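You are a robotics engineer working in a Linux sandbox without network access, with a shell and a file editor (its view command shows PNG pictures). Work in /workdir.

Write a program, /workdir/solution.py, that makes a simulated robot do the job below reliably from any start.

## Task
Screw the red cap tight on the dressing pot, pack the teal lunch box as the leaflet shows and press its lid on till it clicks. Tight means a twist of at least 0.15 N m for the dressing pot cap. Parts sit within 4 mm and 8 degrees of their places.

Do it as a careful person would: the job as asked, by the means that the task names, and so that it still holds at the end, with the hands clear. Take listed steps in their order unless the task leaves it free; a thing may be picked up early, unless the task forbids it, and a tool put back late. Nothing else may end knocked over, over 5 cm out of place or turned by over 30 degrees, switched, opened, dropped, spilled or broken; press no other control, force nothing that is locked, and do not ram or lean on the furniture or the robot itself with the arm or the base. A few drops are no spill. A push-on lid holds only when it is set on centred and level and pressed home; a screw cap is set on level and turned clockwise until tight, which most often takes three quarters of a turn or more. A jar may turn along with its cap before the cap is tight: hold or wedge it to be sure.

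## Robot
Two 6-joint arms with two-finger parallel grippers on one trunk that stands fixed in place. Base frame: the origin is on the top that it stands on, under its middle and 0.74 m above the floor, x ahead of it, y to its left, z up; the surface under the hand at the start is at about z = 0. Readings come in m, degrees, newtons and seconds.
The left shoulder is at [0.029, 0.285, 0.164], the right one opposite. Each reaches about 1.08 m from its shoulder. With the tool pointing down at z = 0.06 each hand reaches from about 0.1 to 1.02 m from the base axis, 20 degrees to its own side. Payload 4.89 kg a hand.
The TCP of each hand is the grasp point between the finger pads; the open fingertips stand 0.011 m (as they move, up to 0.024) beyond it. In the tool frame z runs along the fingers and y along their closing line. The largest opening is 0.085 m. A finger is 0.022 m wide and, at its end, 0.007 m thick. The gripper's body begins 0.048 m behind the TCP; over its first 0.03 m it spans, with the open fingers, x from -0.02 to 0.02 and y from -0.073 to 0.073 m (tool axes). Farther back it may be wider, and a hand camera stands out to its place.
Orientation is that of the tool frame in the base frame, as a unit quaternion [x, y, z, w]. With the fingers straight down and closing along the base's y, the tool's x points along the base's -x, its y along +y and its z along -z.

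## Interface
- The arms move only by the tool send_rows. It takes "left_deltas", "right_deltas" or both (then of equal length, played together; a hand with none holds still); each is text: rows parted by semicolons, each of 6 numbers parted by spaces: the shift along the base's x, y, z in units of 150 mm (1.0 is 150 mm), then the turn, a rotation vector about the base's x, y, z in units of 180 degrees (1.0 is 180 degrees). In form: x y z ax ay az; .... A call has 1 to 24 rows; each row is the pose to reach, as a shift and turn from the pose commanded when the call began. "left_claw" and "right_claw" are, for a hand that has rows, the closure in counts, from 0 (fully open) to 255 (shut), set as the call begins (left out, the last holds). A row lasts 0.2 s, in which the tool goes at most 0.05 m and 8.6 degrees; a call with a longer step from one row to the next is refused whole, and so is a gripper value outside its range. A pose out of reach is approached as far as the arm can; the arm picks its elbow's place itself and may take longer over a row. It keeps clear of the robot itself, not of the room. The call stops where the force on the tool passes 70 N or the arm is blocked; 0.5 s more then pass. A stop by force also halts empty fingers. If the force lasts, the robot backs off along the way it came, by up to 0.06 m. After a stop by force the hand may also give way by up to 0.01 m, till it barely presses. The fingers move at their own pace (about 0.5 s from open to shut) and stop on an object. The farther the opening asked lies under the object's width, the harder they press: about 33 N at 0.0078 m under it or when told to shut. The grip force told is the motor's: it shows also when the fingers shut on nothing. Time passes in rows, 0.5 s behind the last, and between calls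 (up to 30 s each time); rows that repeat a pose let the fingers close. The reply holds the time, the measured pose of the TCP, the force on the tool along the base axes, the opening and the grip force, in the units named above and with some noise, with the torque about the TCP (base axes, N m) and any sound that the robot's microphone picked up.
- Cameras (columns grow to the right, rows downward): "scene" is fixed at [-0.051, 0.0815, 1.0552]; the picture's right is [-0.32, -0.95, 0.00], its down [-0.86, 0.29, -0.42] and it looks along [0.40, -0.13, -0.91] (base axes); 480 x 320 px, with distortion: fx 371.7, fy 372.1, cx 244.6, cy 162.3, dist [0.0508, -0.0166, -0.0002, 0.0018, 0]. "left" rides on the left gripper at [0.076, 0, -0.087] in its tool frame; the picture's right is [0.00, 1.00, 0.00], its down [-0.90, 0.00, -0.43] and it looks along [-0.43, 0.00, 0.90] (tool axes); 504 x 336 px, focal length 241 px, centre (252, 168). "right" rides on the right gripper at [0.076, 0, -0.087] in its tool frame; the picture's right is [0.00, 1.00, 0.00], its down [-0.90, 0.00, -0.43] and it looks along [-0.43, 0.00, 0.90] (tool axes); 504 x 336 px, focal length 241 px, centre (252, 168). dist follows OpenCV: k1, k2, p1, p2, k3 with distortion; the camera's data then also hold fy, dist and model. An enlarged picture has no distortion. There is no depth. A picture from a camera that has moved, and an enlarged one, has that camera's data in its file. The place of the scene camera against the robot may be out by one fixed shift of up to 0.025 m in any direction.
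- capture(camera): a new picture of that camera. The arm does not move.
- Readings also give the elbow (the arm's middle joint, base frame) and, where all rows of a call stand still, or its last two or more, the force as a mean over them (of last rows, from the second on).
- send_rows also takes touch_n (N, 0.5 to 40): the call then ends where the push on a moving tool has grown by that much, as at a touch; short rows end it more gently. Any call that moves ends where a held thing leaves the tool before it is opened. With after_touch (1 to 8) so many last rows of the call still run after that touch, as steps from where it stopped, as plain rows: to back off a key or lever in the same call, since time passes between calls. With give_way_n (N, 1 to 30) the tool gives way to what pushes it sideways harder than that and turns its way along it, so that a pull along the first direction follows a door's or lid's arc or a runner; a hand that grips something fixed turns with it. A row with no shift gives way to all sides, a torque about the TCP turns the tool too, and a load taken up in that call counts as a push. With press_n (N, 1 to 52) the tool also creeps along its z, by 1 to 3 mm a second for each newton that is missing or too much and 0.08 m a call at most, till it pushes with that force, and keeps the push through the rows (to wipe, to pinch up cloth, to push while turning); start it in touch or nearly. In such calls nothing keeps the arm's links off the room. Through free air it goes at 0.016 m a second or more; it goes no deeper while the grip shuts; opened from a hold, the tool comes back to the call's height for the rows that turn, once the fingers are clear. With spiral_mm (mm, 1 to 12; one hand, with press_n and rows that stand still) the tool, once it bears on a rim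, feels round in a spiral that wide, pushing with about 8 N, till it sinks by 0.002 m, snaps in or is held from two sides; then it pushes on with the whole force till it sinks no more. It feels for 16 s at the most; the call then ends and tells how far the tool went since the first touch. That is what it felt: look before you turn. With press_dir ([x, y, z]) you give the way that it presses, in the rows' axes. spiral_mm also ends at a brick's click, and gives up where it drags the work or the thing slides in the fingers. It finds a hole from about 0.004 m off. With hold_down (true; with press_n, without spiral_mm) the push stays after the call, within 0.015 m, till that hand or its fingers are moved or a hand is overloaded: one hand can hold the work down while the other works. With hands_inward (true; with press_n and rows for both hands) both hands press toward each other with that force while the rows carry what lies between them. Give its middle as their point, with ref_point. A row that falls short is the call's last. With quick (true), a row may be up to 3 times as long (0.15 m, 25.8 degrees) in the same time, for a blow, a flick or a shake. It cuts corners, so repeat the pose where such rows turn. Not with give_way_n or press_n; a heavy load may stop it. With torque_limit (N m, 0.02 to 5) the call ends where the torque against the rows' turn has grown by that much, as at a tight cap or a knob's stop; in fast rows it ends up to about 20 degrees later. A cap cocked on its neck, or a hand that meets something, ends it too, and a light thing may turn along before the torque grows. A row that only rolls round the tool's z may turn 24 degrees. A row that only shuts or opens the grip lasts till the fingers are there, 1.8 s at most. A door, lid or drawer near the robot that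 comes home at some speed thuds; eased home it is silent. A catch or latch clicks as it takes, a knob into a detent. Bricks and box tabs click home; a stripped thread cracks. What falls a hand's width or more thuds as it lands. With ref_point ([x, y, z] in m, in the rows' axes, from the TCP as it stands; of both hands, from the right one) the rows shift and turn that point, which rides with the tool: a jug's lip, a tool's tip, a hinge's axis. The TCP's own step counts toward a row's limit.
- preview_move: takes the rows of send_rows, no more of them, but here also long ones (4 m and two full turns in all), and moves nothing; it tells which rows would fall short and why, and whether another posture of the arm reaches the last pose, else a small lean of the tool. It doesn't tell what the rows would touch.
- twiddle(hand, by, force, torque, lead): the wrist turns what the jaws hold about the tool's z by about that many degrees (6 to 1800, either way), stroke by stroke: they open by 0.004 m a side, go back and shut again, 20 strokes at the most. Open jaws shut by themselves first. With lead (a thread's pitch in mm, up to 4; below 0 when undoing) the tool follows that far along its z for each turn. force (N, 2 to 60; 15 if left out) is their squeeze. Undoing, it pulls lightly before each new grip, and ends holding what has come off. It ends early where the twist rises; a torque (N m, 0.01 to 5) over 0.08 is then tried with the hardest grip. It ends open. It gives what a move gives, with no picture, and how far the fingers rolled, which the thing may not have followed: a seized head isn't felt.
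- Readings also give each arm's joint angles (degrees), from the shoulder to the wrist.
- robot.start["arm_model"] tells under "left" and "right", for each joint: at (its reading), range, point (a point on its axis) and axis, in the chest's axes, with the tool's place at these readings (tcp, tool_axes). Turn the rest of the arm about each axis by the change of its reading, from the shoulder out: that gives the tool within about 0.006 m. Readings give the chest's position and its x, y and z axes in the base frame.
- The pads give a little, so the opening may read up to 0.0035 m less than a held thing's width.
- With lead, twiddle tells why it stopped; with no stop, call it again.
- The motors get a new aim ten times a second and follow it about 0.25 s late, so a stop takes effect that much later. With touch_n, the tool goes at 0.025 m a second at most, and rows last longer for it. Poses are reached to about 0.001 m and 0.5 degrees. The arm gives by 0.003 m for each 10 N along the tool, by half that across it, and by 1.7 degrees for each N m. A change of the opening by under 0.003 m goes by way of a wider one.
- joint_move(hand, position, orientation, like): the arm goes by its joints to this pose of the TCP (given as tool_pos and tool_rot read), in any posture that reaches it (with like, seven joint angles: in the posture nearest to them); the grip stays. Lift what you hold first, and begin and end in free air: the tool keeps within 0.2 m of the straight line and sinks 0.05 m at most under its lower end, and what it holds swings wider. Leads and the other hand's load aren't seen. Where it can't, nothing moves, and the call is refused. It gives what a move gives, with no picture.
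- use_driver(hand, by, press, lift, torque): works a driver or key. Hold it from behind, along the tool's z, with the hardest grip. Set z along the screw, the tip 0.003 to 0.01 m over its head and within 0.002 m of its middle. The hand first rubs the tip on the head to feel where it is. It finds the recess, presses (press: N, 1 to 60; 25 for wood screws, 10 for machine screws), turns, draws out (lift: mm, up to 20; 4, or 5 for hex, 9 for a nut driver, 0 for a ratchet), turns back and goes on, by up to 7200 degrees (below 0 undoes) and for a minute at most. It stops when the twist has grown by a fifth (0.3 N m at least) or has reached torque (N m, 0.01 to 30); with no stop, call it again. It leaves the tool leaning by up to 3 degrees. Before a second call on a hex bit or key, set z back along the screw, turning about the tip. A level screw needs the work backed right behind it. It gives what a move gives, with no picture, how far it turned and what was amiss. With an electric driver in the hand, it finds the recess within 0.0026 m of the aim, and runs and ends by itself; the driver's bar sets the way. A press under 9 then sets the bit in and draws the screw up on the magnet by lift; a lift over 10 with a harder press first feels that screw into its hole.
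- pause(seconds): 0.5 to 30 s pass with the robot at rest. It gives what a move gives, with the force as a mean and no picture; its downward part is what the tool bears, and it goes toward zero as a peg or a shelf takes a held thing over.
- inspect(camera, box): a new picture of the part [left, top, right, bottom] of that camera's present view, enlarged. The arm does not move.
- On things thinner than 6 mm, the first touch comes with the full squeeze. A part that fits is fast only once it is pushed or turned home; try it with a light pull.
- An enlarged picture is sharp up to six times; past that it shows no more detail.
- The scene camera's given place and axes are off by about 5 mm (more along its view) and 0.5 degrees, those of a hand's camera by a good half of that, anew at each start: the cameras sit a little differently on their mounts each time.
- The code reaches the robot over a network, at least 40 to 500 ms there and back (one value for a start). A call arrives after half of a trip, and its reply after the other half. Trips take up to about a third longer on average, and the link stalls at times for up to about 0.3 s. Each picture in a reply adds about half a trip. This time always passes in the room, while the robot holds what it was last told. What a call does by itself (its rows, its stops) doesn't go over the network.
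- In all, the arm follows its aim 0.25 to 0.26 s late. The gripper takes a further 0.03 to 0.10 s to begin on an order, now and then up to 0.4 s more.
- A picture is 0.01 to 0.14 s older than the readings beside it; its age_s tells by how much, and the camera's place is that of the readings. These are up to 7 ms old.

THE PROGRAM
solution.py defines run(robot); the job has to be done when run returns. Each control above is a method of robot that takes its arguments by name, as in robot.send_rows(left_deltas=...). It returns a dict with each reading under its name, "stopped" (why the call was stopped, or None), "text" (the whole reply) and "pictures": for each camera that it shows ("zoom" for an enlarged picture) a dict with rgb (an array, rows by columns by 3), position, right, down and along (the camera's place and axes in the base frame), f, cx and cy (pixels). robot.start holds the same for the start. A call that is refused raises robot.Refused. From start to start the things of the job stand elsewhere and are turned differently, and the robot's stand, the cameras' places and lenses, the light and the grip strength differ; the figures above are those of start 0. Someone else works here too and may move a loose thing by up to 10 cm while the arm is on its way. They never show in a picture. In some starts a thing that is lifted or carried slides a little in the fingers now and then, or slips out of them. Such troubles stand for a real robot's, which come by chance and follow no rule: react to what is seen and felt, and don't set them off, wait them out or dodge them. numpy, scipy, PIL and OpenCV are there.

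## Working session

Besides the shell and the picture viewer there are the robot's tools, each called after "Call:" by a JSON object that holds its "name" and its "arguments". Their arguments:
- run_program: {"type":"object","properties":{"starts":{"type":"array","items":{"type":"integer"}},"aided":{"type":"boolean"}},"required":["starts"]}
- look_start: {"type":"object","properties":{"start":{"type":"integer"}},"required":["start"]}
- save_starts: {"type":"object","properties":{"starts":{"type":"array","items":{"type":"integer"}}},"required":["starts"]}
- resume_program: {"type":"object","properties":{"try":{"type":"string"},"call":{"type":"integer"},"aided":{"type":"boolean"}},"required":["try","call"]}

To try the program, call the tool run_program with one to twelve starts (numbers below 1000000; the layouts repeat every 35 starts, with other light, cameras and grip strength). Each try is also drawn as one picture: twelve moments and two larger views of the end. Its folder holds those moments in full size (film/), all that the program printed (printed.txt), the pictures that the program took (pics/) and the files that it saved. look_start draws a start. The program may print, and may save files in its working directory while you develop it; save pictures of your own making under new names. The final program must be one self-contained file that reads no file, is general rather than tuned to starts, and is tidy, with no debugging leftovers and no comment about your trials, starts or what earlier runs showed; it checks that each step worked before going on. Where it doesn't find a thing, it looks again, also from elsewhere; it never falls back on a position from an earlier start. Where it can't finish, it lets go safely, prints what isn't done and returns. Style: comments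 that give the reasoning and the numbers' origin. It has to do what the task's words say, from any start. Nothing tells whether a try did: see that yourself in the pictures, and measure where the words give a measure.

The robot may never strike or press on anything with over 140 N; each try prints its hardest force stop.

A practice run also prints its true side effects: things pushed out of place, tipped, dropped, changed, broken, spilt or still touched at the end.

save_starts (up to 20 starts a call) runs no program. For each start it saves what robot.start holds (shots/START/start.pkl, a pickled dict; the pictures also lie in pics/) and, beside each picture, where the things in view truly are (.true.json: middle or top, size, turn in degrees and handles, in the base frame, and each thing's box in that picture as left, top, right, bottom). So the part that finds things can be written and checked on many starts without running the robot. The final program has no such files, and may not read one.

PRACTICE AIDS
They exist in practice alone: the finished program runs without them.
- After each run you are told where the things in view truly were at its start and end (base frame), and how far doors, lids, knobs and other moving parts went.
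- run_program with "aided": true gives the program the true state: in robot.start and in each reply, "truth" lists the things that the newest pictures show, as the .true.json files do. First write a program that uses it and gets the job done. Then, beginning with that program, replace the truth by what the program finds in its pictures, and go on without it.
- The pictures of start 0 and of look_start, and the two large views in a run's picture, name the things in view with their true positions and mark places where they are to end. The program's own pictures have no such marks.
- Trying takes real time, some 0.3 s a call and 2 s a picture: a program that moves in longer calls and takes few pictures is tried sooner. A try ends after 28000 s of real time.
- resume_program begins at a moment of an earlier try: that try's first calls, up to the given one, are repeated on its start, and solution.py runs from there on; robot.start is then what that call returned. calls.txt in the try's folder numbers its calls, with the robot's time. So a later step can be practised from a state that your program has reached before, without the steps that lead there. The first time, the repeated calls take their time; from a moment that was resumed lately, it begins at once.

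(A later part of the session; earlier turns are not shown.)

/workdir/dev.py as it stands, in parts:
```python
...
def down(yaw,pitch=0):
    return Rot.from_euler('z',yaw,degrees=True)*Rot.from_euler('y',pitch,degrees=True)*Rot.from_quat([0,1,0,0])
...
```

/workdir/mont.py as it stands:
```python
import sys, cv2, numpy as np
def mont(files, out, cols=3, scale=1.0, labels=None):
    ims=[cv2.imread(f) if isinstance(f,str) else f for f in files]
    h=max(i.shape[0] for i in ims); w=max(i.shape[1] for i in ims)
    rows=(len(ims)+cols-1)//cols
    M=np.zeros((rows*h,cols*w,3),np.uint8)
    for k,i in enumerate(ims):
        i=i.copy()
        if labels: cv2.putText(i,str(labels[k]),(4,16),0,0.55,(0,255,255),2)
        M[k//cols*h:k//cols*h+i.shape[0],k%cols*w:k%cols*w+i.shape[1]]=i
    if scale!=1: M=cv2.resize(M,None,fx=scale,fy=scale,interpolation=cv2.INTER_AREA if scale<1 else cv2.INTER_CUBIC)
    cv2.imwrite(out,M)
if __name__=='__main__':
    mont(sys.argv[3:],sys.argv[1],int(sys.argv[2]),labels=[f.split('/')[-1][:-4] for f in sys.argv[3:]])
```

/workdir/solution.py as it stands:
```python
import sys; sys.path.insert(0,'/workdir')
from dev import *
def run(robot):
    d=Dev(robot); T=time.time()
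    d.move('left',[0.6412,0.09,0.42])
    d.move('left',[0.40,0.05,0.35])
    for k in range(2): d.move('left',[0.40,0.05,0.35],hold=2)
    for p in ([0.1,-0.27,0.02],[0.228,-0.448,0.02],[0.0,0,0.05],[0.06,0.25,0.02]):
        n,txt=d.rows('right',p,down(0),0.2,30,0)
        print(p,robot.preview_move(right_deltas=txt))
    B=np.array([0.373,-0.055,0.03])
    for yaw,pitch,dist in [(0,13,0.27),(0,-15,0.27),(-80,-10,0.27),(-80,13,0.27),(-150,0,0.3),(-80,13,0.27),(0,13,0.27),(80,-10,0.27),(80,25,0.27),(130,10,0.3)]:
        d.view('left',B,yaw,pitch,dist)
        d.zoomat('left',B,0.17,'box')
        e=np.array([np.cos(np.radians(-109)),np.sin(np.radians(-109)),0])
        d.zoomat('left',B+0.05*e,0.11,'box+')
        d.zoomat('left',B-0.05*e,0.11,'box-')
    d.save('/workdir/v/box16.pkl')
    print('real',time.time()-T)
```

```bash
mkdir -p /workdir/src && cd /workdir && cat > src/10_head.py <<'E'
"""Cap the dressing pot, pack the teal lunch box as its leaflet shows and click the lid on.

The hand cameras do all the seeing.  Each part is found by its colour, and its pose is measured
by fitting the outline of its known shape to enlarged pictures.  The cells of the box leave about
1 mm of play, so a part is measured once more in the fingers, right over the box, before it goes in.

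Lengths are in metres, angles in degrees and forces in newtons.  A pose is a 4 x 4 matrix, in the
base frame unless said otherwise.
"""
import itertools

import cv2
import numpy as np
from scipy import ndimage
from scipy.optimize import least_squares
from scipy.spatial.transform import Rotation

X, Y, Z = np.eye(3)


class Trouble(Exception):
    """A step did not work; the caller looks again and tries anew."""


# ---------------------------------------------------------------------------------------------
# Poses

def shift(vector):
    pose = np.eye(4)
    pose[:3, 3] = vector
    return pose


def turn(rotation_vector):
    pose = np.eye(4)
    pose[:3, :3] = cv2.Rodrigues(np.radians(np.asarray(rotation_vector, float)))[0]
    return pose


def inverse(pose):
    return np.linalg.inv(pose)


def apply(pose, points):
    return np.asarray(points) @ pose[:3, :3].T + pose[:3, 3]


def unit(vector):
    return vector / (np.linalg.norm(vector, axis=-1, keepdims=True) + 1e-12)


def turn_between(start, end):
    """The rotation vector, about the base's axes, that takes one pose's axes to the other's."""
    return Rotation.from_matrix(end[:3, :3] @ start[:3, :3].T).as_rotvec(degrees=True)


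def gap(start, end):
    """How far two poses lie apart: (distance, angle)."""
    return np.linalg.norm(end[:3, 3] - start[:3, 3]), np.linalg.norm(turn_between(start, end))


def angle_between(a, b):
    return np.degrees(np.arccos(np.clip(unit(a) @ unit(b), -1, 1)))


def tilt_of(pose):
    return angle_between(pose[:3, 2], Z)


def yaw_of(pose):
    return np.degrees(np.arctan2(pose[1, 0], pose[0, 0]))


def blend(start, end, share):
    """The pose at a share of the straight way from start to end."""
    pose = turn(turn_between(start, end) * share) @ start
    pose[:3, 3] = start[:3, 3] + (end[:3, 3] - start[:3, 3]) * share
    return pose


def pointing_down(point, yaw, lean=0.0):
    """A tool pose, fingers down.  At yaw 0 they close along y, with the camera on the -x side;
    a lean above 0 swings the gripper's body away from the camera's side."""
    return shift(point) @ turn(Z * yaw) @ turn(Y * (180 + lean))


E
cat > src/40_body.py <<'E'
# ---------------------------------------------------------------------------------------------
# The robot's body: joint angles for a tool pose, and balls that fill its links

# Link sizes from robot.start["arm_model"].  The left arm is the mirror image of the right one.
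ARM_FOOT = np.array([0.06, -0.42, 0.0])
SHOULDER_HEIGHT, UPPER_ARM, FOREARM, WRIST_LINK, WRIST_TO_TCP = 0.164, 0.425, 0.392, 0.100, 0.242
UPPER_ARM_OFFSET, FOREARM_OFFSET, WRIST_OFFSET = 0.138, 0.007, 0.134
# The joints' ranges, less a few degrees; joint 5 also keeps off its singular ends, and the
# elbow off the stretched arm.
JOINT_LOW = np.array([-165, -90, 14, -60, 20, -170])
JOINT_HIGH = np.array([165, 107, 160, 268, 160, 170])
MIRROR = {'right': np.array([1.0, 1.0, 1.0]), 'left': np.array([1.0, -1.0, 1.0])}
FULL_OPENING = 0.085


def chain(start, end, radius, count):
    """Balls (x, y, z, radius) in a row; the ends may be arrays of points."""
    start, end = np.broadcast_arrays(np.asarray(start, float), np.asarray(end, float))
    share = np.linspace(0, 1, count)[:, None]
    centres = start[..., None, :] * (1 - share) + end[..., None, :] * share
    return np.concatenate([centres, np.full(centres.shape[:-1] + (1,), radius)], -1)


# The camera mast between the arms (foot, bracket, pole, head), triangulated from scene pictures.
MAST = np.vstack([chain([0, 0, 0.02], [0, 0, 0.07], 0.052, 2),
                  chain([0.05, 0, 0.11], [-0.1, 0, 0.11], 0.032, 6),
                  chain([0, 0, 0.12], [-0.167, 0, 0.77], 0.022, 22),
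                  chain([-0.15, -0.04, 0.87], [-0.15, 0.04, 0.87], 0.08, 2)])


def arm_foot_balls(side):
    foot = ARM_FOOT * MIRROR[side]
    return np.vstack([chain(foot, foot, 0.078, 1), chain(foot + Z * 0.05, foot + Z * 0.18, 0.064, 4)])


def fingertip(opening):
    """How far the fingertips stand beyond the TCP.  Each finger swings on a 57.5 mm link, which
    gives the stated 11 mm when open and 24 mm when nearly shut."""
    return 0.011 - 0.044 + np.sqrt(0.0575 ** 2 - (opening / 2 - 0.0057) ** 2)


def gripper_balls(opening):
    """The gripper and its camera in the tool frame, from the stated sizes."""
    half, tip = opening / 2, fingertip(opening)
    balls = [chain([0, 0, -0.14], [0, 0, -0.09], 0.041, 3),
             chain([0.05, 0, -0.105], [0.08, 0, -0.1], 0.028, 2)]
    for s in (-1, 1):
        # Each finger: (depth behind the tip, distance out from the pad's face, radius).
        for depth, out, radius in ((0.004, 0.0035, 0.004), (0.012, 0.004, 0.0045),
                                   (0.022, 0.006, 0.007), (0.035, 0.010, 0.011)):
            reach = 0.011 - radius
            balls.append(chain([-reach, s * (half + out), tip - depth],
                               [reach, s * (half + out), tip - depth], radius, 3 if reach > 0.005 else 2))
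        balls.append(chain([0, s * (half + 0.017), tip - 0.053],
                           [0, s * (half / 2 + 0.03), tip - 0.095], 0.017, 3))
    return np.vstack(balls)


def place_balls(poses, balls):
    """Balls given in the tool frame, at each of the tool's poses."""
    centres = np.einsum('nij,bj->nbi', poses[:, :3, :3], balls[:, :3]) + poses[:, None, :3, 3]
    return np.concatenate([centres, np.broadcast_to(balls[:, 3:], centres.shape[:2] + (1,))], -1)


def solve_arm(side, poses):
    """Closed-form joint angles of the elbow-up posture that the arms start in, for an array of
    tool poses.  Returns (angles, in reach, balls of the upper arm, balls of forearm and wrist)."""
    mirror = MIRROR[side]
    tool_x, tool_z = poses[:, :3, 0] * mirror, poses[:, :3, 2] * mirror
    wrist = poses[:, :3, 3] * mirror - WRIST_TO_TCP * tool_z
    from_foot = wrist - ARM_FOOT
    radius = np.hypot(from_foot[:, 0], from_foot[:, 1])
    pan = (np.arctan2(from_foot[:, 1], from_foot[:, 0])
           - np.arcsin(np.clip(WRIST_OFFSET / (radius + 1e-9), 0, 1)))
    ahead = np.stack([np.cos(pan), np.sin(pan), 0 * pan], 1)
    inward = np.cross(Z, ahead)
    link = unit(np.cross(tool_z, inward))
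    wrist_root = wrist - WRIST_LINK * link
    out, up = ((wrist_root - ARM_FOOT) * ahead).sum(1), wrist_root[:, 2] - SHOULDER_HEIGHT
    bend = np.arccos(np.clip((out ** 2 + up ** 2 - UPPER_ARM ** 2 - FOREARM ** 2)
                             / (2 * UPPER_ARM * FOREARM), -1, 1))
    lift = np.arctan2(out, up) - np.arctan2(FOREARM * np.sin(bend), UPPER_ARM + FOREARM * np.cos(bend))
    pitch = lift + bend + np.arctan2(link[:, 2], (link * ahead).sum(1))
    swing = np.arccos(np.clip((tool_z * inward).sum(1), -1, 1))
    roll = np.arctan2(-(tool_x * np.cross(tool_z, link)).sum(1), -(tool_x * link).sum(1))
    angles = np.degrees(np.stack([pan, lift, bend, pitch, swing, roll], 1))
    in_reach = (radius > WRIST_OFFSET + 0.02) & ((angles > JOINT_LOW) & (angles < JOINT_HIGH)).all(1)

    hub = ARM_FOOT + Z * SHOULDER_HEIGHT
    rise = UPPER_ARM * (np.sin(lift)[:, None] * ahead + np.cos(lift)[:, None] * Z)
    shoulder = hub + UPPER_ARM_OFFSET * inward
    elbow = hub + rise + FOREARM_OFFSET * inward
    forearm_end = wrist_root - (WRIST_OFFSET - FOREARM_OFFSET) * inward
    upper = np.concatenate([chain(hub + 0.06 * inward, shoulder + 0.015 * inward, 0.063, 3),
                            chain(shoulder, shoulder + rise, 0.054, 10),
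                            chain(shoulder + rise + 0.015 * inward, elbow, 0.062, 4)], 1)
    lower = np.concatenate([chain(elbow, forearm_end, 0.044, 10)[:, 2:],
                            chain(forearm_end - 0.02 * inward, wrist_root, 0.045, 4),
                            chain(wrist_root - 0.02 * link, wrist, 0.045, 4),
                            chain(wrist - 0.02 * tool_z, wrist + 0.08 * tool_z, 0.044, 4)], 1)
    mirror = np.append(mirror, 1)
    return angles, in_reach, upper * mirror, lower * mirror


def ball_gap(a, b):
    """For each pose, the least air between two sets of balls."""
    b = b if b.ndim == 3 else b[None]
    squares = ((a[..., :3] ** 2).sum(-1)[:, :, None] + (b[..., :3] ** 2).sum(-1)[:, None]
               - 2 * a[..., :3] @ b[..., :3].transpose(0, 2, 1))
    return (np.sqrt(np.maximum(squares, 0)) - a[:, :, None, 3] - b[:, None, :, 3]).min((1, 2))


def block_gap(balls, pose, half_size):
    """For each pose, the least air between balls and a block with its middle at the given pose."""
    beyond = np.abs(apply(inverse(pose), balls[..., :3])) - half_size
    distance = np.linalg.norm(np.maximum(beyond, 0), axis=-1) + np.minimum(beyond.max(-1), 0)
    return (distance - balls[..., 3]).min(-1)


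E
cat > t_kin.py <<'E'
exec(open('src/10_head.py').read()+open('src/40_body.py').read())
import pickle
for i in (0,1,16):
    s=pickle.load(open(f'shots/{i}/start.pkl','rb'))
    for h in('left','right'):
        print(solve_arm(h,pointing_down(s[h+'_tool_pos'],0)[None])[0].round(1),s[h+'_joint angles'])
for l in pickle.load(open('v/box16.pkl','rb'))[::6]:
    r=l['read']; T=shift(r['left_tool_pos']); T[:3,:3]=Rotation.from_quat(r['left_tool_rot']).as_matrix()
    print(solve_arm('left',T[None])[0].round(1),r['left_joint angles'])
E
python3 t_kin.py
```

```text
[[12.9  3.6 92.4 95.9 90.  12.9]] [12.9, 3.6, 0.0, 92.4, 95.9, 90.0, 12.9]
[[-1.1  5.3 92.7 98.  90.  -1.1]] [-1.2, 5.3, 0.0, 92.7, 98.0, 90.0, -1.2]
[[-17.7 -13.6 100.7  87.2  90.  -17.7]] [-17.7, -13.6, 0.0, 100.8, 87.2, 90.0, -17.7]
[[24.2  1.8 87.7 89.5 90.  24.2]] [24.2, 1.8, 0.0, 87.7, 89.5, 90.0, 24.2]
[[18.  22.7 72.3 95.1 90.  18. ]] [18.0, 22.7, 0.0, 72.4, 95.1, 90.0, 18.0]
[[ -8.4 -16.7 104.1  87.4  90.   -8.4]] [-8.4, -16.7, 0.0, 104.1, 87.4, 90.0, -8.4]
[[36.1 19.7 86.9 96.5 82.4 35.3]] [36.1, 19.8, 0.0, 86.8, 96.3, 82.4, 35.3]
[[ 38.8   5.1 108.5 121.5  83.3 -40.6]] [38.8, 5.1, 0.0, 108.6, 121.5, 83.3, -40.5]
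[[  43.5   10.2   95.5  105.7   89.7 -106.6]] [43.5, 10.2, 0.0, 95.5, 105.6, 89.7, -106.7]
[[36.4 19.9 86.6 96.  82.5 35.7]] [36.4, 19.8, 0.0, 86.6, 96.0, 82.5, 35.6]
[[ 22.7  -1.3 121.  125.5  65.5 103.9]] [22.7, -1.3, 0.0, 121.0, 125.5, 65.5, 103.8]
```

```bash
cd /workdir && cat > src/50_hand.py <<'E'
# ---------------------------------------------------------------------------------------------
# Moving a hand

ROW_STEP, ROW_TURN = 0.04, 7.5      # a row may go 0.05 m and 8.6 degrees; this leaves a reserve
SELF_MARGIN = 0.012                 # air to the robot's own links
ARM_MARGIN = 0.03                   # air to the other arm
WAY_MARGIN = 0.02                   # air to the things on the table while travelling


def subdivide(poses, step, angle):
    """Poses along straight legs through the given ones, at most a step and an angle apart."""
    result = []
    for start, end in zip(poses, poses[1:]):
        distance, rotation = gap(start, end)
        count = max(1, int(np.ceil(max(distance / step, rotation / angle))))
        result += [blend(start, end, (k + 1) / count) for k in range(count)]
    return np.array(result)


class Hand:
    """One arm with its gripper and camera."""

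    def __init__(self, cell, side):
        self.cell, self.side = cell, side
        self.foot = ARM_FOOT * MIRROR[side]
        self.mount = np.eye(4)      # how the camera sits differently from its stated place
        self.calibrated = False
        self.load = None            # the part in the fingers ...
        self.load_pose = None       # ... and its pose in the tool frame

    def read(self, name):
        return np.array(self.cell.reading[f'{self.side}_{name}'], float)

    @property
    def pose(self):
        pose = shift(self.read('tool_pos'))
        pose[:3, :3] = Rotation.from_quat(self.read('tool_rot')).as_matrix()
        return pose

    @property
    def opening(self):
        return float(self.read('opening'))

    @property
    def other(self):
        return self.cell.hands['left' if self.side == 'right' else 'right']

    # -- room to move

    def tool_balls(self, opening=None):
        balls = gripper_balls(self.opening if opening is None else opening)
        if self.load is not None:
            carried = place_balls(self.load_pose[None], self.load.balls)[0]
            balls = np.vstack([balls, carried])
        return balls

    def balls(self, poses, opening=None):
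        _, _, upper, lower = solve_arm(self.side, poses)
        return np.concatenate([upper, lower, place_balls(poses, self.tool_balls(opening))], 1)

    def air(self, poses, opening=None, skip=(), tool_balls=None):
        """For each pose: the air left over against the robot and the room, and the air to the
        table and its things.  The other arm's moving links are not counted: it can give way."""
        _, in_reach, upper, lower = solve_arm(self.side, poses)
        tool = place_balls(poses, self.tool_balls(opening) if tool_balls is None else tool_balls)
        outer = np.concatenate([lower, tool], 1)
        whole = np.concatenate([upper, outer], 1)
        body = np.min([ball_gap(outer, arm_foot_balls(self.side)),
                       ball_gap(outer[:, 5:], upper[:, :10]),
                       ball_gap(tool, lower[:, :9]),
                       ball_gap(whole, np.vstack([MAST, arm_foot_balls(self.other.side)]))], 0)
        body = np.minimum(body - SELF_MARGIN, self.cell.table.wall_gap(whole))
        return np.where(in_reach, body, -1.0), self.cell.table.thing_gap(outer, skip)

    def describe(self, pose):
        """A pose as (bearing from the arm's foot, distance from it, height, yaw, lean x, lean y).
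        Blending these swings the hand round its foot and keeps what it holds as level as it is."""
        offset = pose[:3, 3] - self.foot
        upright = pose @ turn(Y * 180)
        yaw = np.degrees(np.arctan2(upright[1, 0] - upright[0, 1], upright[0, 0] + upright[1, 1]))
        lean = turn_between(np.eye(4), turn(-Z * yaw) @ upright)
        return np.array([np.degrees(np.arctan2(offset[1], offset[0])), np.hypot(*offset[:2]),
                         offset[2], yaw, lean[0], lean[1]])

    def compose(self, values):
        bearing, distance, height, yaw = values[:4]
        point = self.foot + [distance * np.cos(np.radians(bearing)), distance * np.sin(np.radians(bearing)), height]
        return shift(point) @ turn(Z * yaw) @ turn([values[4], values[5], 0]) @ turn(Y * 180)

    def routes(self, goal):
        """Ways to the goal that are clear of everything but the other arm, the plainest first."""
        start = self.pose
        first, last = self.describe(start), self.describe(goal)
        # Of the two ways round, the tool has to turn the one that keeps the last joint in range.
        joints = solve_arm(self.side, np.array([start, goal]))[0]
        expected = MIRROR[self.side][1] * ((joints[1, 0] - joints[0, 0]) - (joints[1, 5] - joints[0, 5]))
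        last[3] += 360 * np.round((first[3] + expected - last[3]) / 360)
        body, things = self.air(np.array([start, goal]))
        least_body, least_things = min(0, body.min()) - 0.002, min(WAY_MARGIN, things.min()) - 0.002

        def changed(values, distance=None, height=None):
            values = values.copy()
            values[1] = values[1] if distance is None else distance
            values[2] = values[2] if height is None else max(values[2], height)
            return values

        for height, distance in itertools.product((None, 0.16, 0.22, 0.30, 0.40), (None, 0.42, 0.32, 0.52)):
            stops = [first, changed(first, None, height)]
            if distance is not None:
                swung = changed(last, distance, height)
                swung[3:] = first[3:] + [last[0] - first[0], 0, 0]
                stops += [changed(first, distance, height), (swung + changed(last, distance, height)) / 2,
                          changed(last, distance, height)]
            stops += [changed(last, None, height), last]
            way = []
            for a, b in zip(stops, stops[1:]):
                coarse = np.array([self.compose(a + (b - a) * s) for s in np.linspace(0, 1, 9)])
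                steps = np.array([gap(p, q) for p, q in zip(coarse, coarse[1:])]) / [ROW_STEP, ROW_TURN]
                count = int(np.ceil(8 * steps.max() - 1e-3))
                way += [self.compose(a + (b - a) * (k + 1) / count) for k in range(count)]
            way = np.array(way or [goal])
            body, things = self.air(way)
            if body.min() >= least_body and things.min() >= least_things:
                yield way

    def give_way(self, wanted):
        """Leave the room that the given balls fill.  Returns whether that could be done."""
        wanted = wanted.reshape(-1, 4)
        if ball_gap(self.balls(self.pose[None]), wanted)[0] > ARM_MARGIN:
            return True
        inward = MIRROR[self.side][1]
        parks = np.array([self.compose([bearing * inward, distance, height, (bearing - 20) * inward, 0, 0])
                          for bearing in range(-60, 121, 20) for distance in (0.28, 0.4)
                          for height in (0.25, 0.4, 0.6)])
        body, things = self.air(parks)
        air = np.array([ball_gap(balls[None], wanted)[0] for balls in self.balls(parks)])
        cost = np.array([gap(self.pose, park)[0] for park in parks]) - 4 * np.minimum(air, 0.12)
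        other = self.other.balls(self.other.pose[None])
        now = ball_gap(self.balls(self.pose[None]), other)[0]
        for k in np.argsort(cost):
            if body[k] > 0 and things[k] > WAY_MARGIN and air[k] > ARM_MARGIN:
                for way in self.routes(parks[k]):
                    if ball_gap(self.balls(way), other).min() > min(ARM_MARGIN, now) - 0.002:
                        self.follow(way)
                        return True
        return False

    # -- motion

    def send(self, rows, closure=None, **options):
        """One call of send_rows through the given poses.  The rows count from the commanded pose,
        which differs from the read one by a nearly steady 1 to 3 mm; counting them from the read
        pose cancels that."""
        start = self.pose
        text = ';'.join(' '.join(f'{v:.5f}' for v in np.append((row[:3, 3] - start[:3, 3]) / 0.15,
                                                             turn_between(start, row) / 180))
                        for row in rows)
        if closure is not None:
            options[f'{self.side}_claw'] = int(closure)
        self.cell.reading = self.cell.robot.send_rows(**{f'{self.side}_deltas': text}, **options)
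        return self.cell.reading['stopped']

    def follow(self, way, step=ROW_STEP, angle=ROW_TURN):
        """Move through free air along the given poses, and check that the hand got there."""
        rows = subdivide([self.pose] + list(way), step * 1.1, angle * 1.1)
        for piece in np.array_split(rows, int(np.ceil(len(rows) / 21))):   # under half a turn a call
            stopped = self.send(piece)
            if stopped or gap(self.pose, piece[-1])[0] > 0.01:
                raise Trouble(f'the {self.side} hand did not get through: {stopped or "it fell short"}')

    def go(self, goal, then=()):
        """Travel to a pose.  The other arm first clears the way, and the poses that follow it."""
        for way in itertools.islice(self.routes(goal), 4):
            if self.other.give_way(self.balls(np.array(list(way[::-2]) + list(then)))):
                return self.follow(way)
        raise Trouble(f'there is no clear way for the {self.side} hand')

    def settle(self, goal):
        """Take out the last millimetre by short moves, which the arm makes truly."""
        for _ in range(3):
            distance, angle = gap(self.pose, goal)
            if distance < 0.0003 and angle < 0.2:
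                break
            self.follow([goal])

    def set_opening(self, opening):
        self.send([self.pose], closure=np.clip(round(255 * (1 - opening / FULL_OPENING)), 0, 255))

    # -- pictures

    def picture(self, points=None):
        """A new picture of this hand's camera, enlarged round the given points if there are any."""
        if points is not None:
            pixels = View.expected(self).project(points)
            low, high = pixels.min(0), pixels.max(0)
            # The enlargement keeps the 3:2 shape, and shows nothing more beyond six times.
            half = max(1.1 * (high - low)[0] / 2 + 6, 1.5 * (1.1 * (high - low)[1] / 2 + 6), 42)
            if half < 230:
                half = np.array([half, half / 1.5])
                middle = np.clip((low + high) / 2, half, PICTURE_SIZE - half)
                box = [int(round(v)) for v in np.append(middle - half, middle + half)]
                return View(self, self.cell.robot.inspect(camera=self.side, box=box)['pictures']['zoom'])
        return View(self, self.cell.robot.capture(camera=self.side)['pictures'][self.side])

    def viewpoints(self, point, distance, leans=(0, 15, -15, -30), skip=()):
        """Clear poses from which the camera sees the point above the fingers, with the direction
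        from the point to the camera for each."""
        poses = []
        for yaw, lean in itertools.product(range(0, 360, 20), leans):
            pose = pointing_down([0, 0, 0], yaw, lean)
            pose[:3, 3] = point - apply(pose, CAMERA[:3, 3] + distance * SIGHT)
            poses.append(pose)
        poses = np.array(poses)
        body, things = self.air(poses)
        cameras = (poses @ CAMERA)[:, :3, 3]
        sight = chain(point + (cameras - point) * 0.1, point + (cameras - point) * 0.7, 0.02, 8)
        fixed = np.vstack([MAST, arm_foot_balls('left'), arm_foot_balls('right')])
        free = np.minimum(ball_gap(sight, solve_arm(self.side, poses)[2]), ball_gap(sight, fixed))
        good = (body > 0.005) & (things > WAY_MARGIN) & (free > 0)
        hidden = self.cell.table.thing_gap(sight, skip, floor=False) < 0
        if (good & ~hidden).sum() >= 6:
            good &= ~hidden
        return poses[good], unit(cameras - point)[good]

    def effort(self, pose):
        """About how many rows the way to a pose takes."""
        joints = solve_arm(self.side, np.array([self.pose, pose]))[0]
        return max(gap(self.pose, pose)[0] / ROW_STEP, np.abs(joints[1] - joints[0]).max() / ROW_TURN)

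    def look_from(self, pose, point):
        """Go to a viewpoint, with the other arm out of the line of sight too."""
        self.go(pose)
        self.other.give_way(chain(point, (pose @ CAMERA)[:3, 3], 0.03, 8))


E
cat > src/30_vision.py <<'E'
PICTURE_SIZE = np.array([504, 336])
FOCAL_LENGTH = 240.9
CAMERA = np.array([[0, -0.9027, -0.4303, 0.076], [1, 0, 0, 0], [0, -0.4303, 0.9027, -0.087], [0, 0, 0, 1]])
SIGHT = CAMERA[:3, :3] @ [0, -np.sin(np.radians(12)), np.cos(np.radians(12))]
class View:
    def __init__(self, hand, picture):
        self.pic=picture
        self.camera=hand.pose@CAMERA
    @classmethod
    def expected(cls,hand): return cls(hand,None)
    def project(self,P):
        q=apply(inverse(self.camera),P); return q[:,:2]/q[:,2:]*FOCAL_LENGTH+PICTURE_SIZE/2
E
cat > collect.py <<'E'
import pickle, time
class Tab:
    def __init__(s): s.t={}
    def upd(s,r):
        for t in r.get('truth',[]): s.t[t['name']]=t
    def wall_gap(s,b):
        l=s.t.get('lunch box leaflet',{'centre':[.56,-.1]})['centre']
        return np.minimum(l[1]+0.64-b[...,1]-b[...,3],np.minimum(b[...,1]+0.8,l[0]+0.14-b[...,0])-b[...,3]).min(-1)
    def thing_gap(s,b,skip=(),floor=True):
        g=[(b[...,2]-b[...,3]).min(-1)+(0 if floor else 1)]
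        for n,t in s.t.items():
            if n in skip or 'board' in n: continue
            T=shift(t['centre'])@turn(Z*t['yaw']); h=np.array(t['size'])/2
            if 'leaflet' in n: T=T@shift([0,-0.008,0])@turn(-X*33); h=np.array([0.21,0.012,0.16])
            g.append(block_gap(b,T,h))
        return np.min(g,0)
class Cell: pass
def run(robot):
    c=Cell(); c.robot=robot; c.reading=robot.start; c.table=Tab(); c.hands={s:Hand(c,s) for s in('left','right')}
    c.table.upd(robot.start); log=[]; t0=time.time()
    def keep(h,name,pts=None):
        rec={}
        class R:
            def __getattr__(s,k):
                def f(**kw):
                    rec['r']=getattr(robot,k)(**kw); return rec['r']
                return f
        c.robot=R(); v=h.picture(pts); c.robot=robot; c.table.upd(rec['r'])
        log.append(dict(name=name,hand=h.side,pic=v.pic,pose=h.pose,opening=h.opening,other=h.other.pose))
    for h in c.hands.values():
        h.follow([shift(Z*max(0,0.36-h.pose[2,3]))@h.pose])
    for side,s in(('left',1),('right',-1)):
        c.hands[side].go(pointing_down([0.32,0.24*s,0.38],0,22))
    for h in c.hands.values(): keep(h,'survey')
    for side,s in(('left',1),('right',-1)):
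        h=c.hands[side]; h.go(pointing_down([0.27,0.12*s,0.33],80*s,5)); keep(h,'survey')
        h.go(pointing_down([0.30,0.3*s,0.33],-110*s,5)); keep(h,'survey')
    for n,t in list(c.table.t.items()):
        if 'board' in n or 'leaflet' in n: continue
        t=c.table.t[n]; p=np.array(t['centre']); h=c.hands['left' if p[1]>0.05 else 'right']
        rad=np.linalg.norm(t['size'])/2; dist=0.17+rad*0.8
        prev=None
        for k in range(2):
            P,D=h.viewpoints(p,dist,skip=(n,))
            if len(P)<4: h=h.other; P,D=h.viewpoints(p,dist,skip=(n,))
            cost=[h.effort(q)+(0 if prev is None else 2*max(0,32-angle_between(d,prev)))+0.3*abs(angle_between(d,Z)-22) for q,d in zip(P,D)]
            try:
                i=np.argmin(cost); h.look_from(P[i],p); prev=D[i]
            except (Trouble,ValueError) as e: print(n,len(P),e); continue
            pts=np.array(list(itertools.product((-1,1),repeat=3)))*(np.array(t['size'])/2+0.01)
            keep(h,n,apply(shift(p)@turn(Z*t['yaw']),pts)); log[-1]['truth']=dict(c.table.t[n])
    pickle.dump(dict(log=log,truth=c.table.t),open('data.pkl','wb'))
    print('real',round(time.time()-t0),len(log),'pics')
E
cat src/10_head.py src/30_vision.py src/40_body.py src/50_hand.py collect.py > solution.py
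```

```text
(no output)
```

Call:
{"name": "run_program", "arguments": {"starts": [0,3], "aided": true}}

```text
start 0: the program ran to its end; ended at 93 s after 49 calls; force stops 0; side effects: none; picture: runs/008_start0/film.png
truly, at the start (base frame, m): teal lunch box middle [0.278, 0.027, 0.033], turned -94.0 degrees; ice brick middle [0.169, 0.275, 0.015], turned 69.0 degrees; salad tub middle [0.454, 0.272, 0.026], turned 2.0 degrees; chickpea tub middle [0.218, -0.131, 0.034], turned 109.0 degrees; dressing pot middle [0.128, -0.235, 0.021], turned -86.0 degrees; lunch fork middle [0.282, 0.25, 0.02], turned -90.0 degrees; lunch box lid middle [0.371, -0.367, 0.024], turned 177.0 degrees; lunch box leaflet middle [0.559, -0.015, 0.133], turned -93.0 degrees; white lunch box board middle [0.306, 0.25, 0.008], turned -90.0 degrees; grey lunch box board middle [0.306, -0.265, 0.004], turned -90.0 degrees
truly, at the end (base frame, m): teal lunch box middle [0.278, 0.027, 0.033], turned -94.0 degrees; ice brick middle [0.169, 0.211, 0.015], turned 69.0 degrees; salad tub middle [0.46, 0.26, 0.026], turned 0.0 degrees; chickpea tub middle [0.218, -0.131, 0.034], turned 109.0 degrees; dressing pot middle [0.128, -0.235, 0.021], turned -86.0 degrees; lunch fork middle [0.282, 0.25, 0.02], turned -90.0 degrees; dressing pot cap middle [0.075, -0.281, 0.007], turned -86.0 degrees; lunch box lid middle [0.371, -0.367, 0.024], turned 177.0 degrees; white lunch box board middle [0.306, 0.25, 0.008], turned -90.0 degrees; grey lunch box board middle [0.306, -0.265, 0.004], turned -90.0 degrees; lunch box leaflet middle [0.559, -0.015, 0.133], turned -93.0 degrees
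ice brick 35 the left hand did not get through: it fell short
real 122 21 pics

start 3: the program ran to its end; ended at 64 s after 44 calls; force stops 0; side effects: none; picture: runs/008_start3/film.png
truly, at the start (base frame, m): teal lunch box middle [0.189, 0.054, 0.033], turned 175.0 degrees; ice brick middle [0.053, 0.219, 0.008], turned -104.0 degrees; salad tub middle [0.401, 0.348, 0.028], turned -9.0 degrees; chickpea tub middle [0.059, -0.295, 0.028], turned 7.0 degrees; dressing pot middle [0.134, -0.156, 0.028], turned -34.0 degrees; lunch fork middle [0.286, 0.316, 0.02], turned -90.0 degrees; dressing pot cap middle [0.1, -0.072, 0.007], turned -86.0 degrees; lunch box lid middle [0.35, -0.228, 0.026], turned -92.0 degrees; white lunch box board middle [0.31, 0.316, 0.008], turned -90.0 degrees; lunch box leaflet middle [0.567, 0.029, 0.133], turned -90.0 degrees; grey lunch box board middle [0.31, -0.227, 0.004], turned -92.0 degrees
truly, at the end (base frame, m): teal lunch box middle [0.189, 0.054, 0.033], turned 175.0 degrees; ice brick middle [0.053, 0.219, 0.008], turned -104.0 degrees; salad tub middle [0.401, 0.348, 0.028], turned -9.0 degrees; chickpea tub middle [0.059, -0.295, 0.028], turned 7.0 degrees; dressing pot middle [0.134, -0.156, 0.028], turned -34.0 degrees; lunch fork middle [0.286, 0.316, 0.02], turned -90.0 degrees; dressing pot cap middle [0.1, -0.072, 0.007], turned -86.0 degrees; lunch box lid middle [0.35, -0.228, 0.026], turned -92.0 degrees; white lunch box board middle [0.31, 0.316, 0.008], turned -90.0 degrees; grey lunch box board middle [0.31, -0.227, 0.004], turned -92.0 degrees; lunch box leaflet middle [0.567, 0.029, 0.133], turned -90.0 degrees
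ice brick 13 there is no clear way for the left hand
chickpea tub 10 there is no clear way for the right hand
real 85 20 pics
```

```bash
cd /workdir; ls runs/*/ -d | tail -2; ls runs/008*/
```

```text
runs/008_start0/
runs/008_start3/
runs/008_start0/:
calls.txt
data.pkl
film
film.png
pics
printed.txt
solution.py

runs/008_start3/:
calls.txt
data.pkl
film
film.png
pics
printed.txt
solution.py
```

```bash
cd /workdir; mkdir -p data; for i in 0 3; do cp runs/008_start$i/data.pkl data/c$i.pkl; done; cat > showc.py <<'E'
import sys,pickle
from mont import *
d=pickle.load(open(sys.argv[1],'rb'))
for l in d['log']:
    if 'ice' in l['name'] or 'salad' in l['name']: print(l['name'],l['truth']['centre'])
mont([l['pic']['rgb'][:,:,::-1] for l in d['log']],'v/a.png',4,0.8,labels=[l['name'] for l in d['log']])
E
python3 showc.py data/c0.pkl; cat runs/008_start0/calls.txt | cut -c1-60 | tr '\n' ';'
```

```text
ice brick [0.169, 0.211, 0.015]
salad tub [0.46, 0.26, 0.026]
salad tub [0.46, 0.26, 0.026]
1 1.2 s send_rows;2 2.5 s send_rows;3 4.7 s send_rows;4 7.2 s send_rows;5 7.6 s capture;6 8.2 s capture;7 11.7 s send_rows;8 12.2 s capture;9 16.0 s send_rows;10 19.4 s send_rows;11 19.9 s capture;12 23.1 s send_rows;13 23.6 s capture;14 27.3 s send_rows;15 30.8 s send_rows;16 31.3 s capture;17 34.8 s send_rows;18 35.2 s inspect;19 38.6 s send_rows;20 39.1 s inspect;21 41.7 s send_rows;22 42.1 s inspect;23 43.5 s send_rows;24 46.6 s send_rows;25 47.0 s inspect;26 50.5 s send_rows;27 50.9 s inspect;28 53.2 s send_rows;29 53.6 s inspect;30 56.6 s send_rows;31 57.0 s inspect;32 59.7 s send_rows;33 60.1 s inspect;34 62.2 s send_rows;35 62.6 s inspect;36 64.9 s send_rows;37 65.3 s inspect;38 68.4 s send_rows;39 68.8 s inspect;40 72.9 s send_rows;41 73.3 s inspect;42 75.6 s send_rows;43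 76.0 s inspect;44 79.9 s send_rows;45 83.2 s send_rows;46 83.6 s inspect;47 88.2 s send_rows;48 92.1 s send_rows;49 92.5 s inspect;
```

View /workdir/v/a.png

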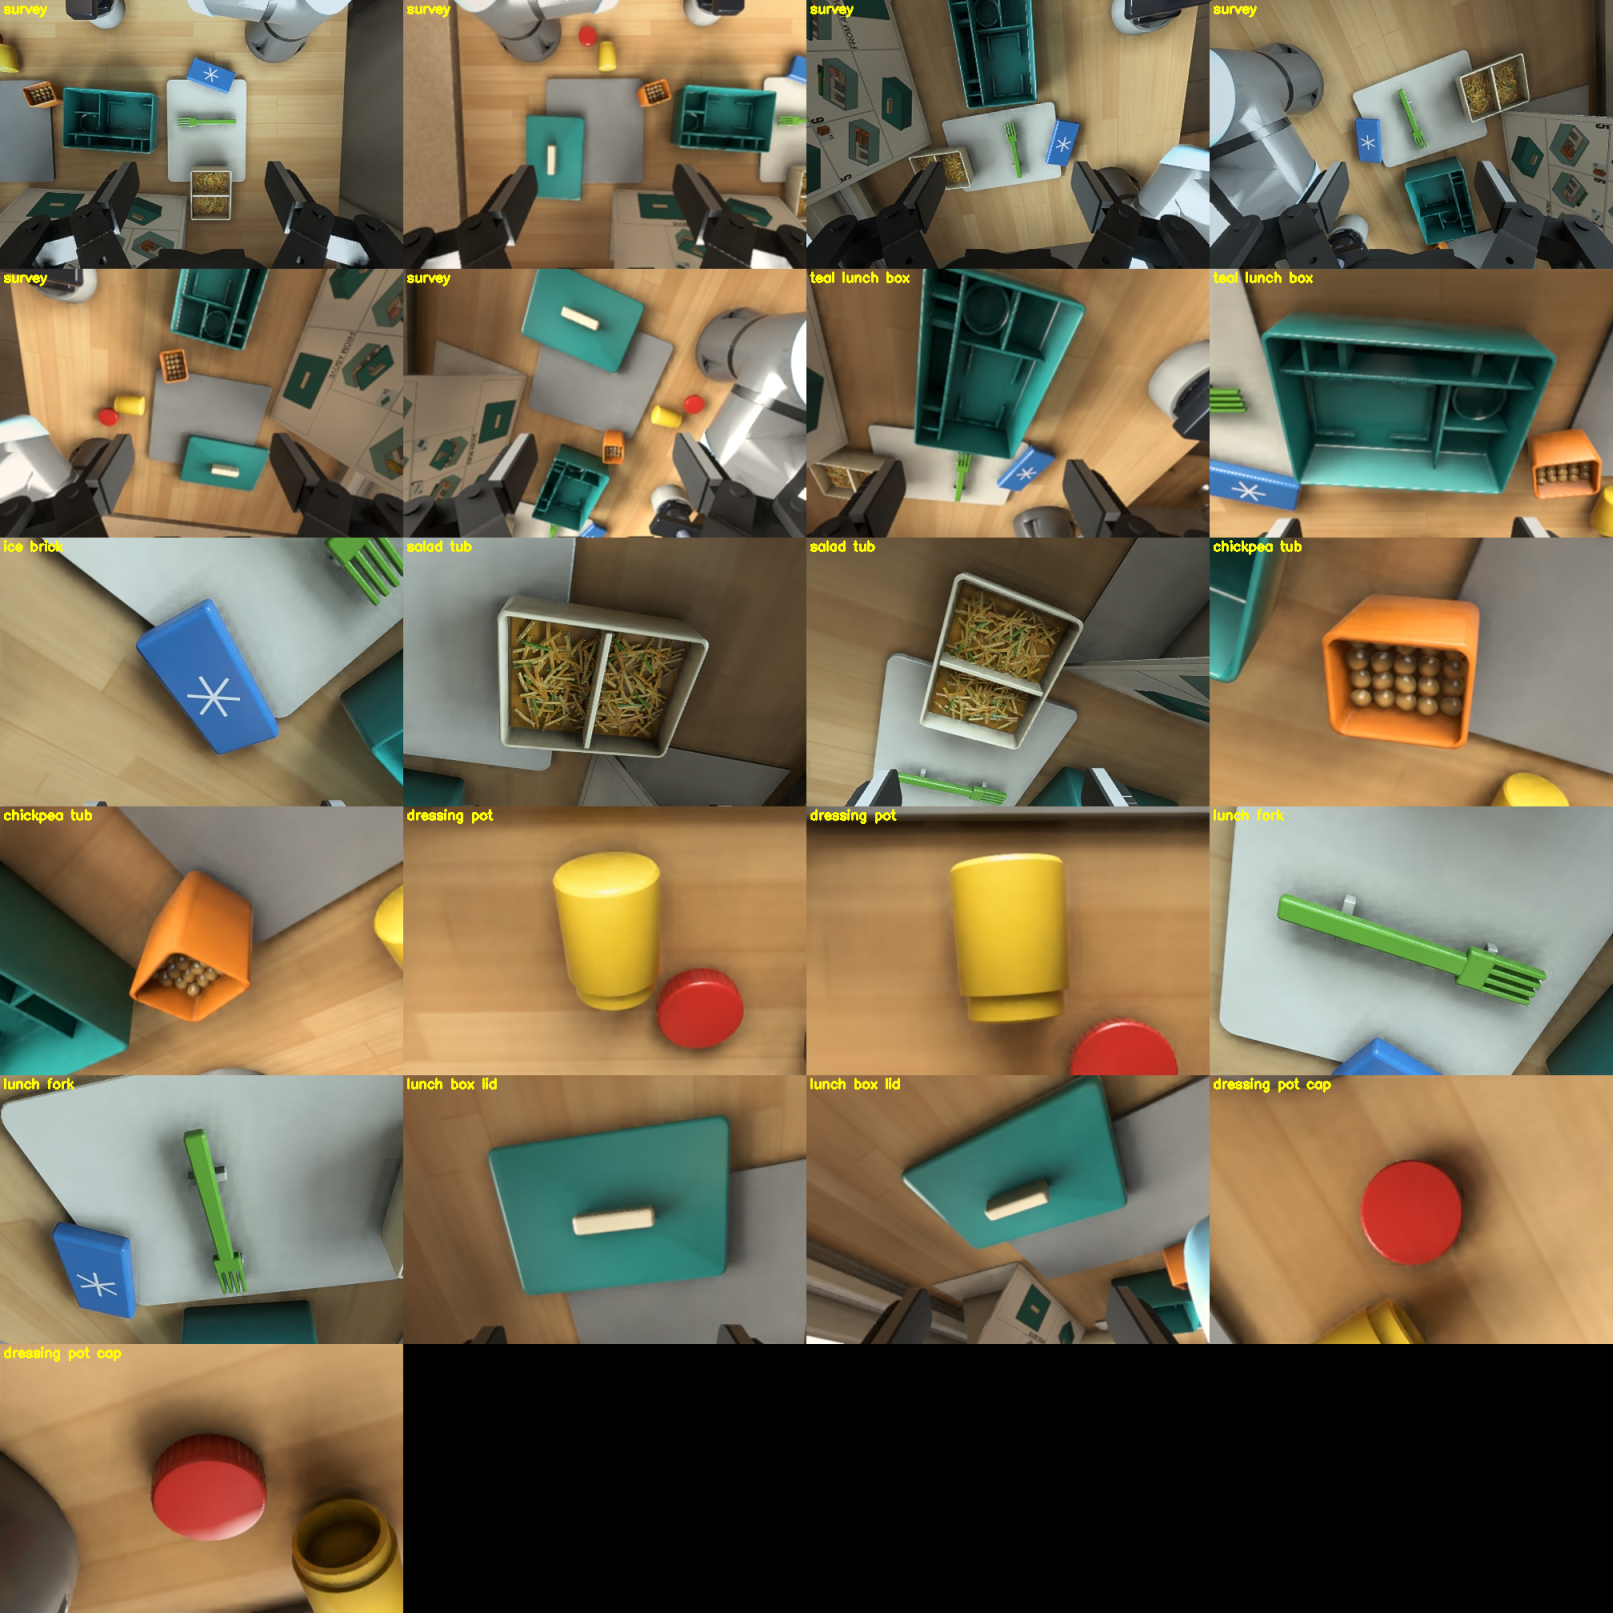

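```bash
cd /workdir && python3 - <<'E'
s=open('collect.py').read()
s=s.replace("""    for side,s in(('left',1),('right',-1)):
        h=c.hands[side]; h.go(pointing_down([0.27,0.12*s,0.33],80*s,5)); keep(h,'survey')
        h.go(pointing_down([0.30,0.3*s,0.33],-110*s,5)); keep(h,'survey')
""","""    for side,s in(('left',1),('right',-1)):
        h=c.hands[side]; h.go(pointing_down([0.30,0.3*s,0.33],-100*s,5)); keep(h,'survey')
    for side,s in(('left',1),('right',-1)):
        h=c.hands[side]; t=c.table.t['teal lunch box']; p=np.array(t['centre'])
        P,D=h.viewpoints(p,0.32,leans=(-10,10,30),skip=('teal lunch box',))
        pts=np.array(list(itertools.product((-1,1),repeat=3)))*(np.array(t['size'])/2+0.005)
        for yaw,lean in((-110*s,-10),(-30*s,30),(50*s,-10)):
            want=pointing_down([0,0,0],yaw,lean)
            for i in np.argsort([gap(want,q)[1] for q in P])[:3]:
                try: h.look_from(P[i],p); break
                except Trouble as e: print('cal',e)
            keep(h,'cal',apply(shift(p)@turn(Z*t['yaw']),pts)); log[-1]['truth']=dict(t)
""")
s=s.replace("if 'board' in n or 'leaflet' in n: continue\n        t=c","if 'board' in n or 'leaflet' in n or 'teal' in n: continue\n        t=c")
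s=s.replace("def run(robot):","""_follow=Hand.follow
def follow(self,way,*a,**k):
    try: _follow(self,way,*a,**k)
    except Trouble as e:
        rows=subdivide([self.pose]+[way[-1]],1,100)
        print('FELL',self.side,self.pose[:3,3].round(3),way[-1][:3,3].round(3),self.read('joint angles'),np.round(self.air(self.pose[None]),3).ravel(),ball_gap(self.balls(self.pose[None]),self.other.balls(self.other.pose[None])).round(3),[l for l in self.cell.reading['text'].split('\\n') if not l.startswith(('left_','right_','chest'))])
        raise
Hand.follow=follow
def run(robot):""")
open('collect.py','w').write(s)
E
cat src/10_head.py src/30_vision.py src/40_body.py src/50_hand.py collect.py > solution.py
```

```text
(no output)
```

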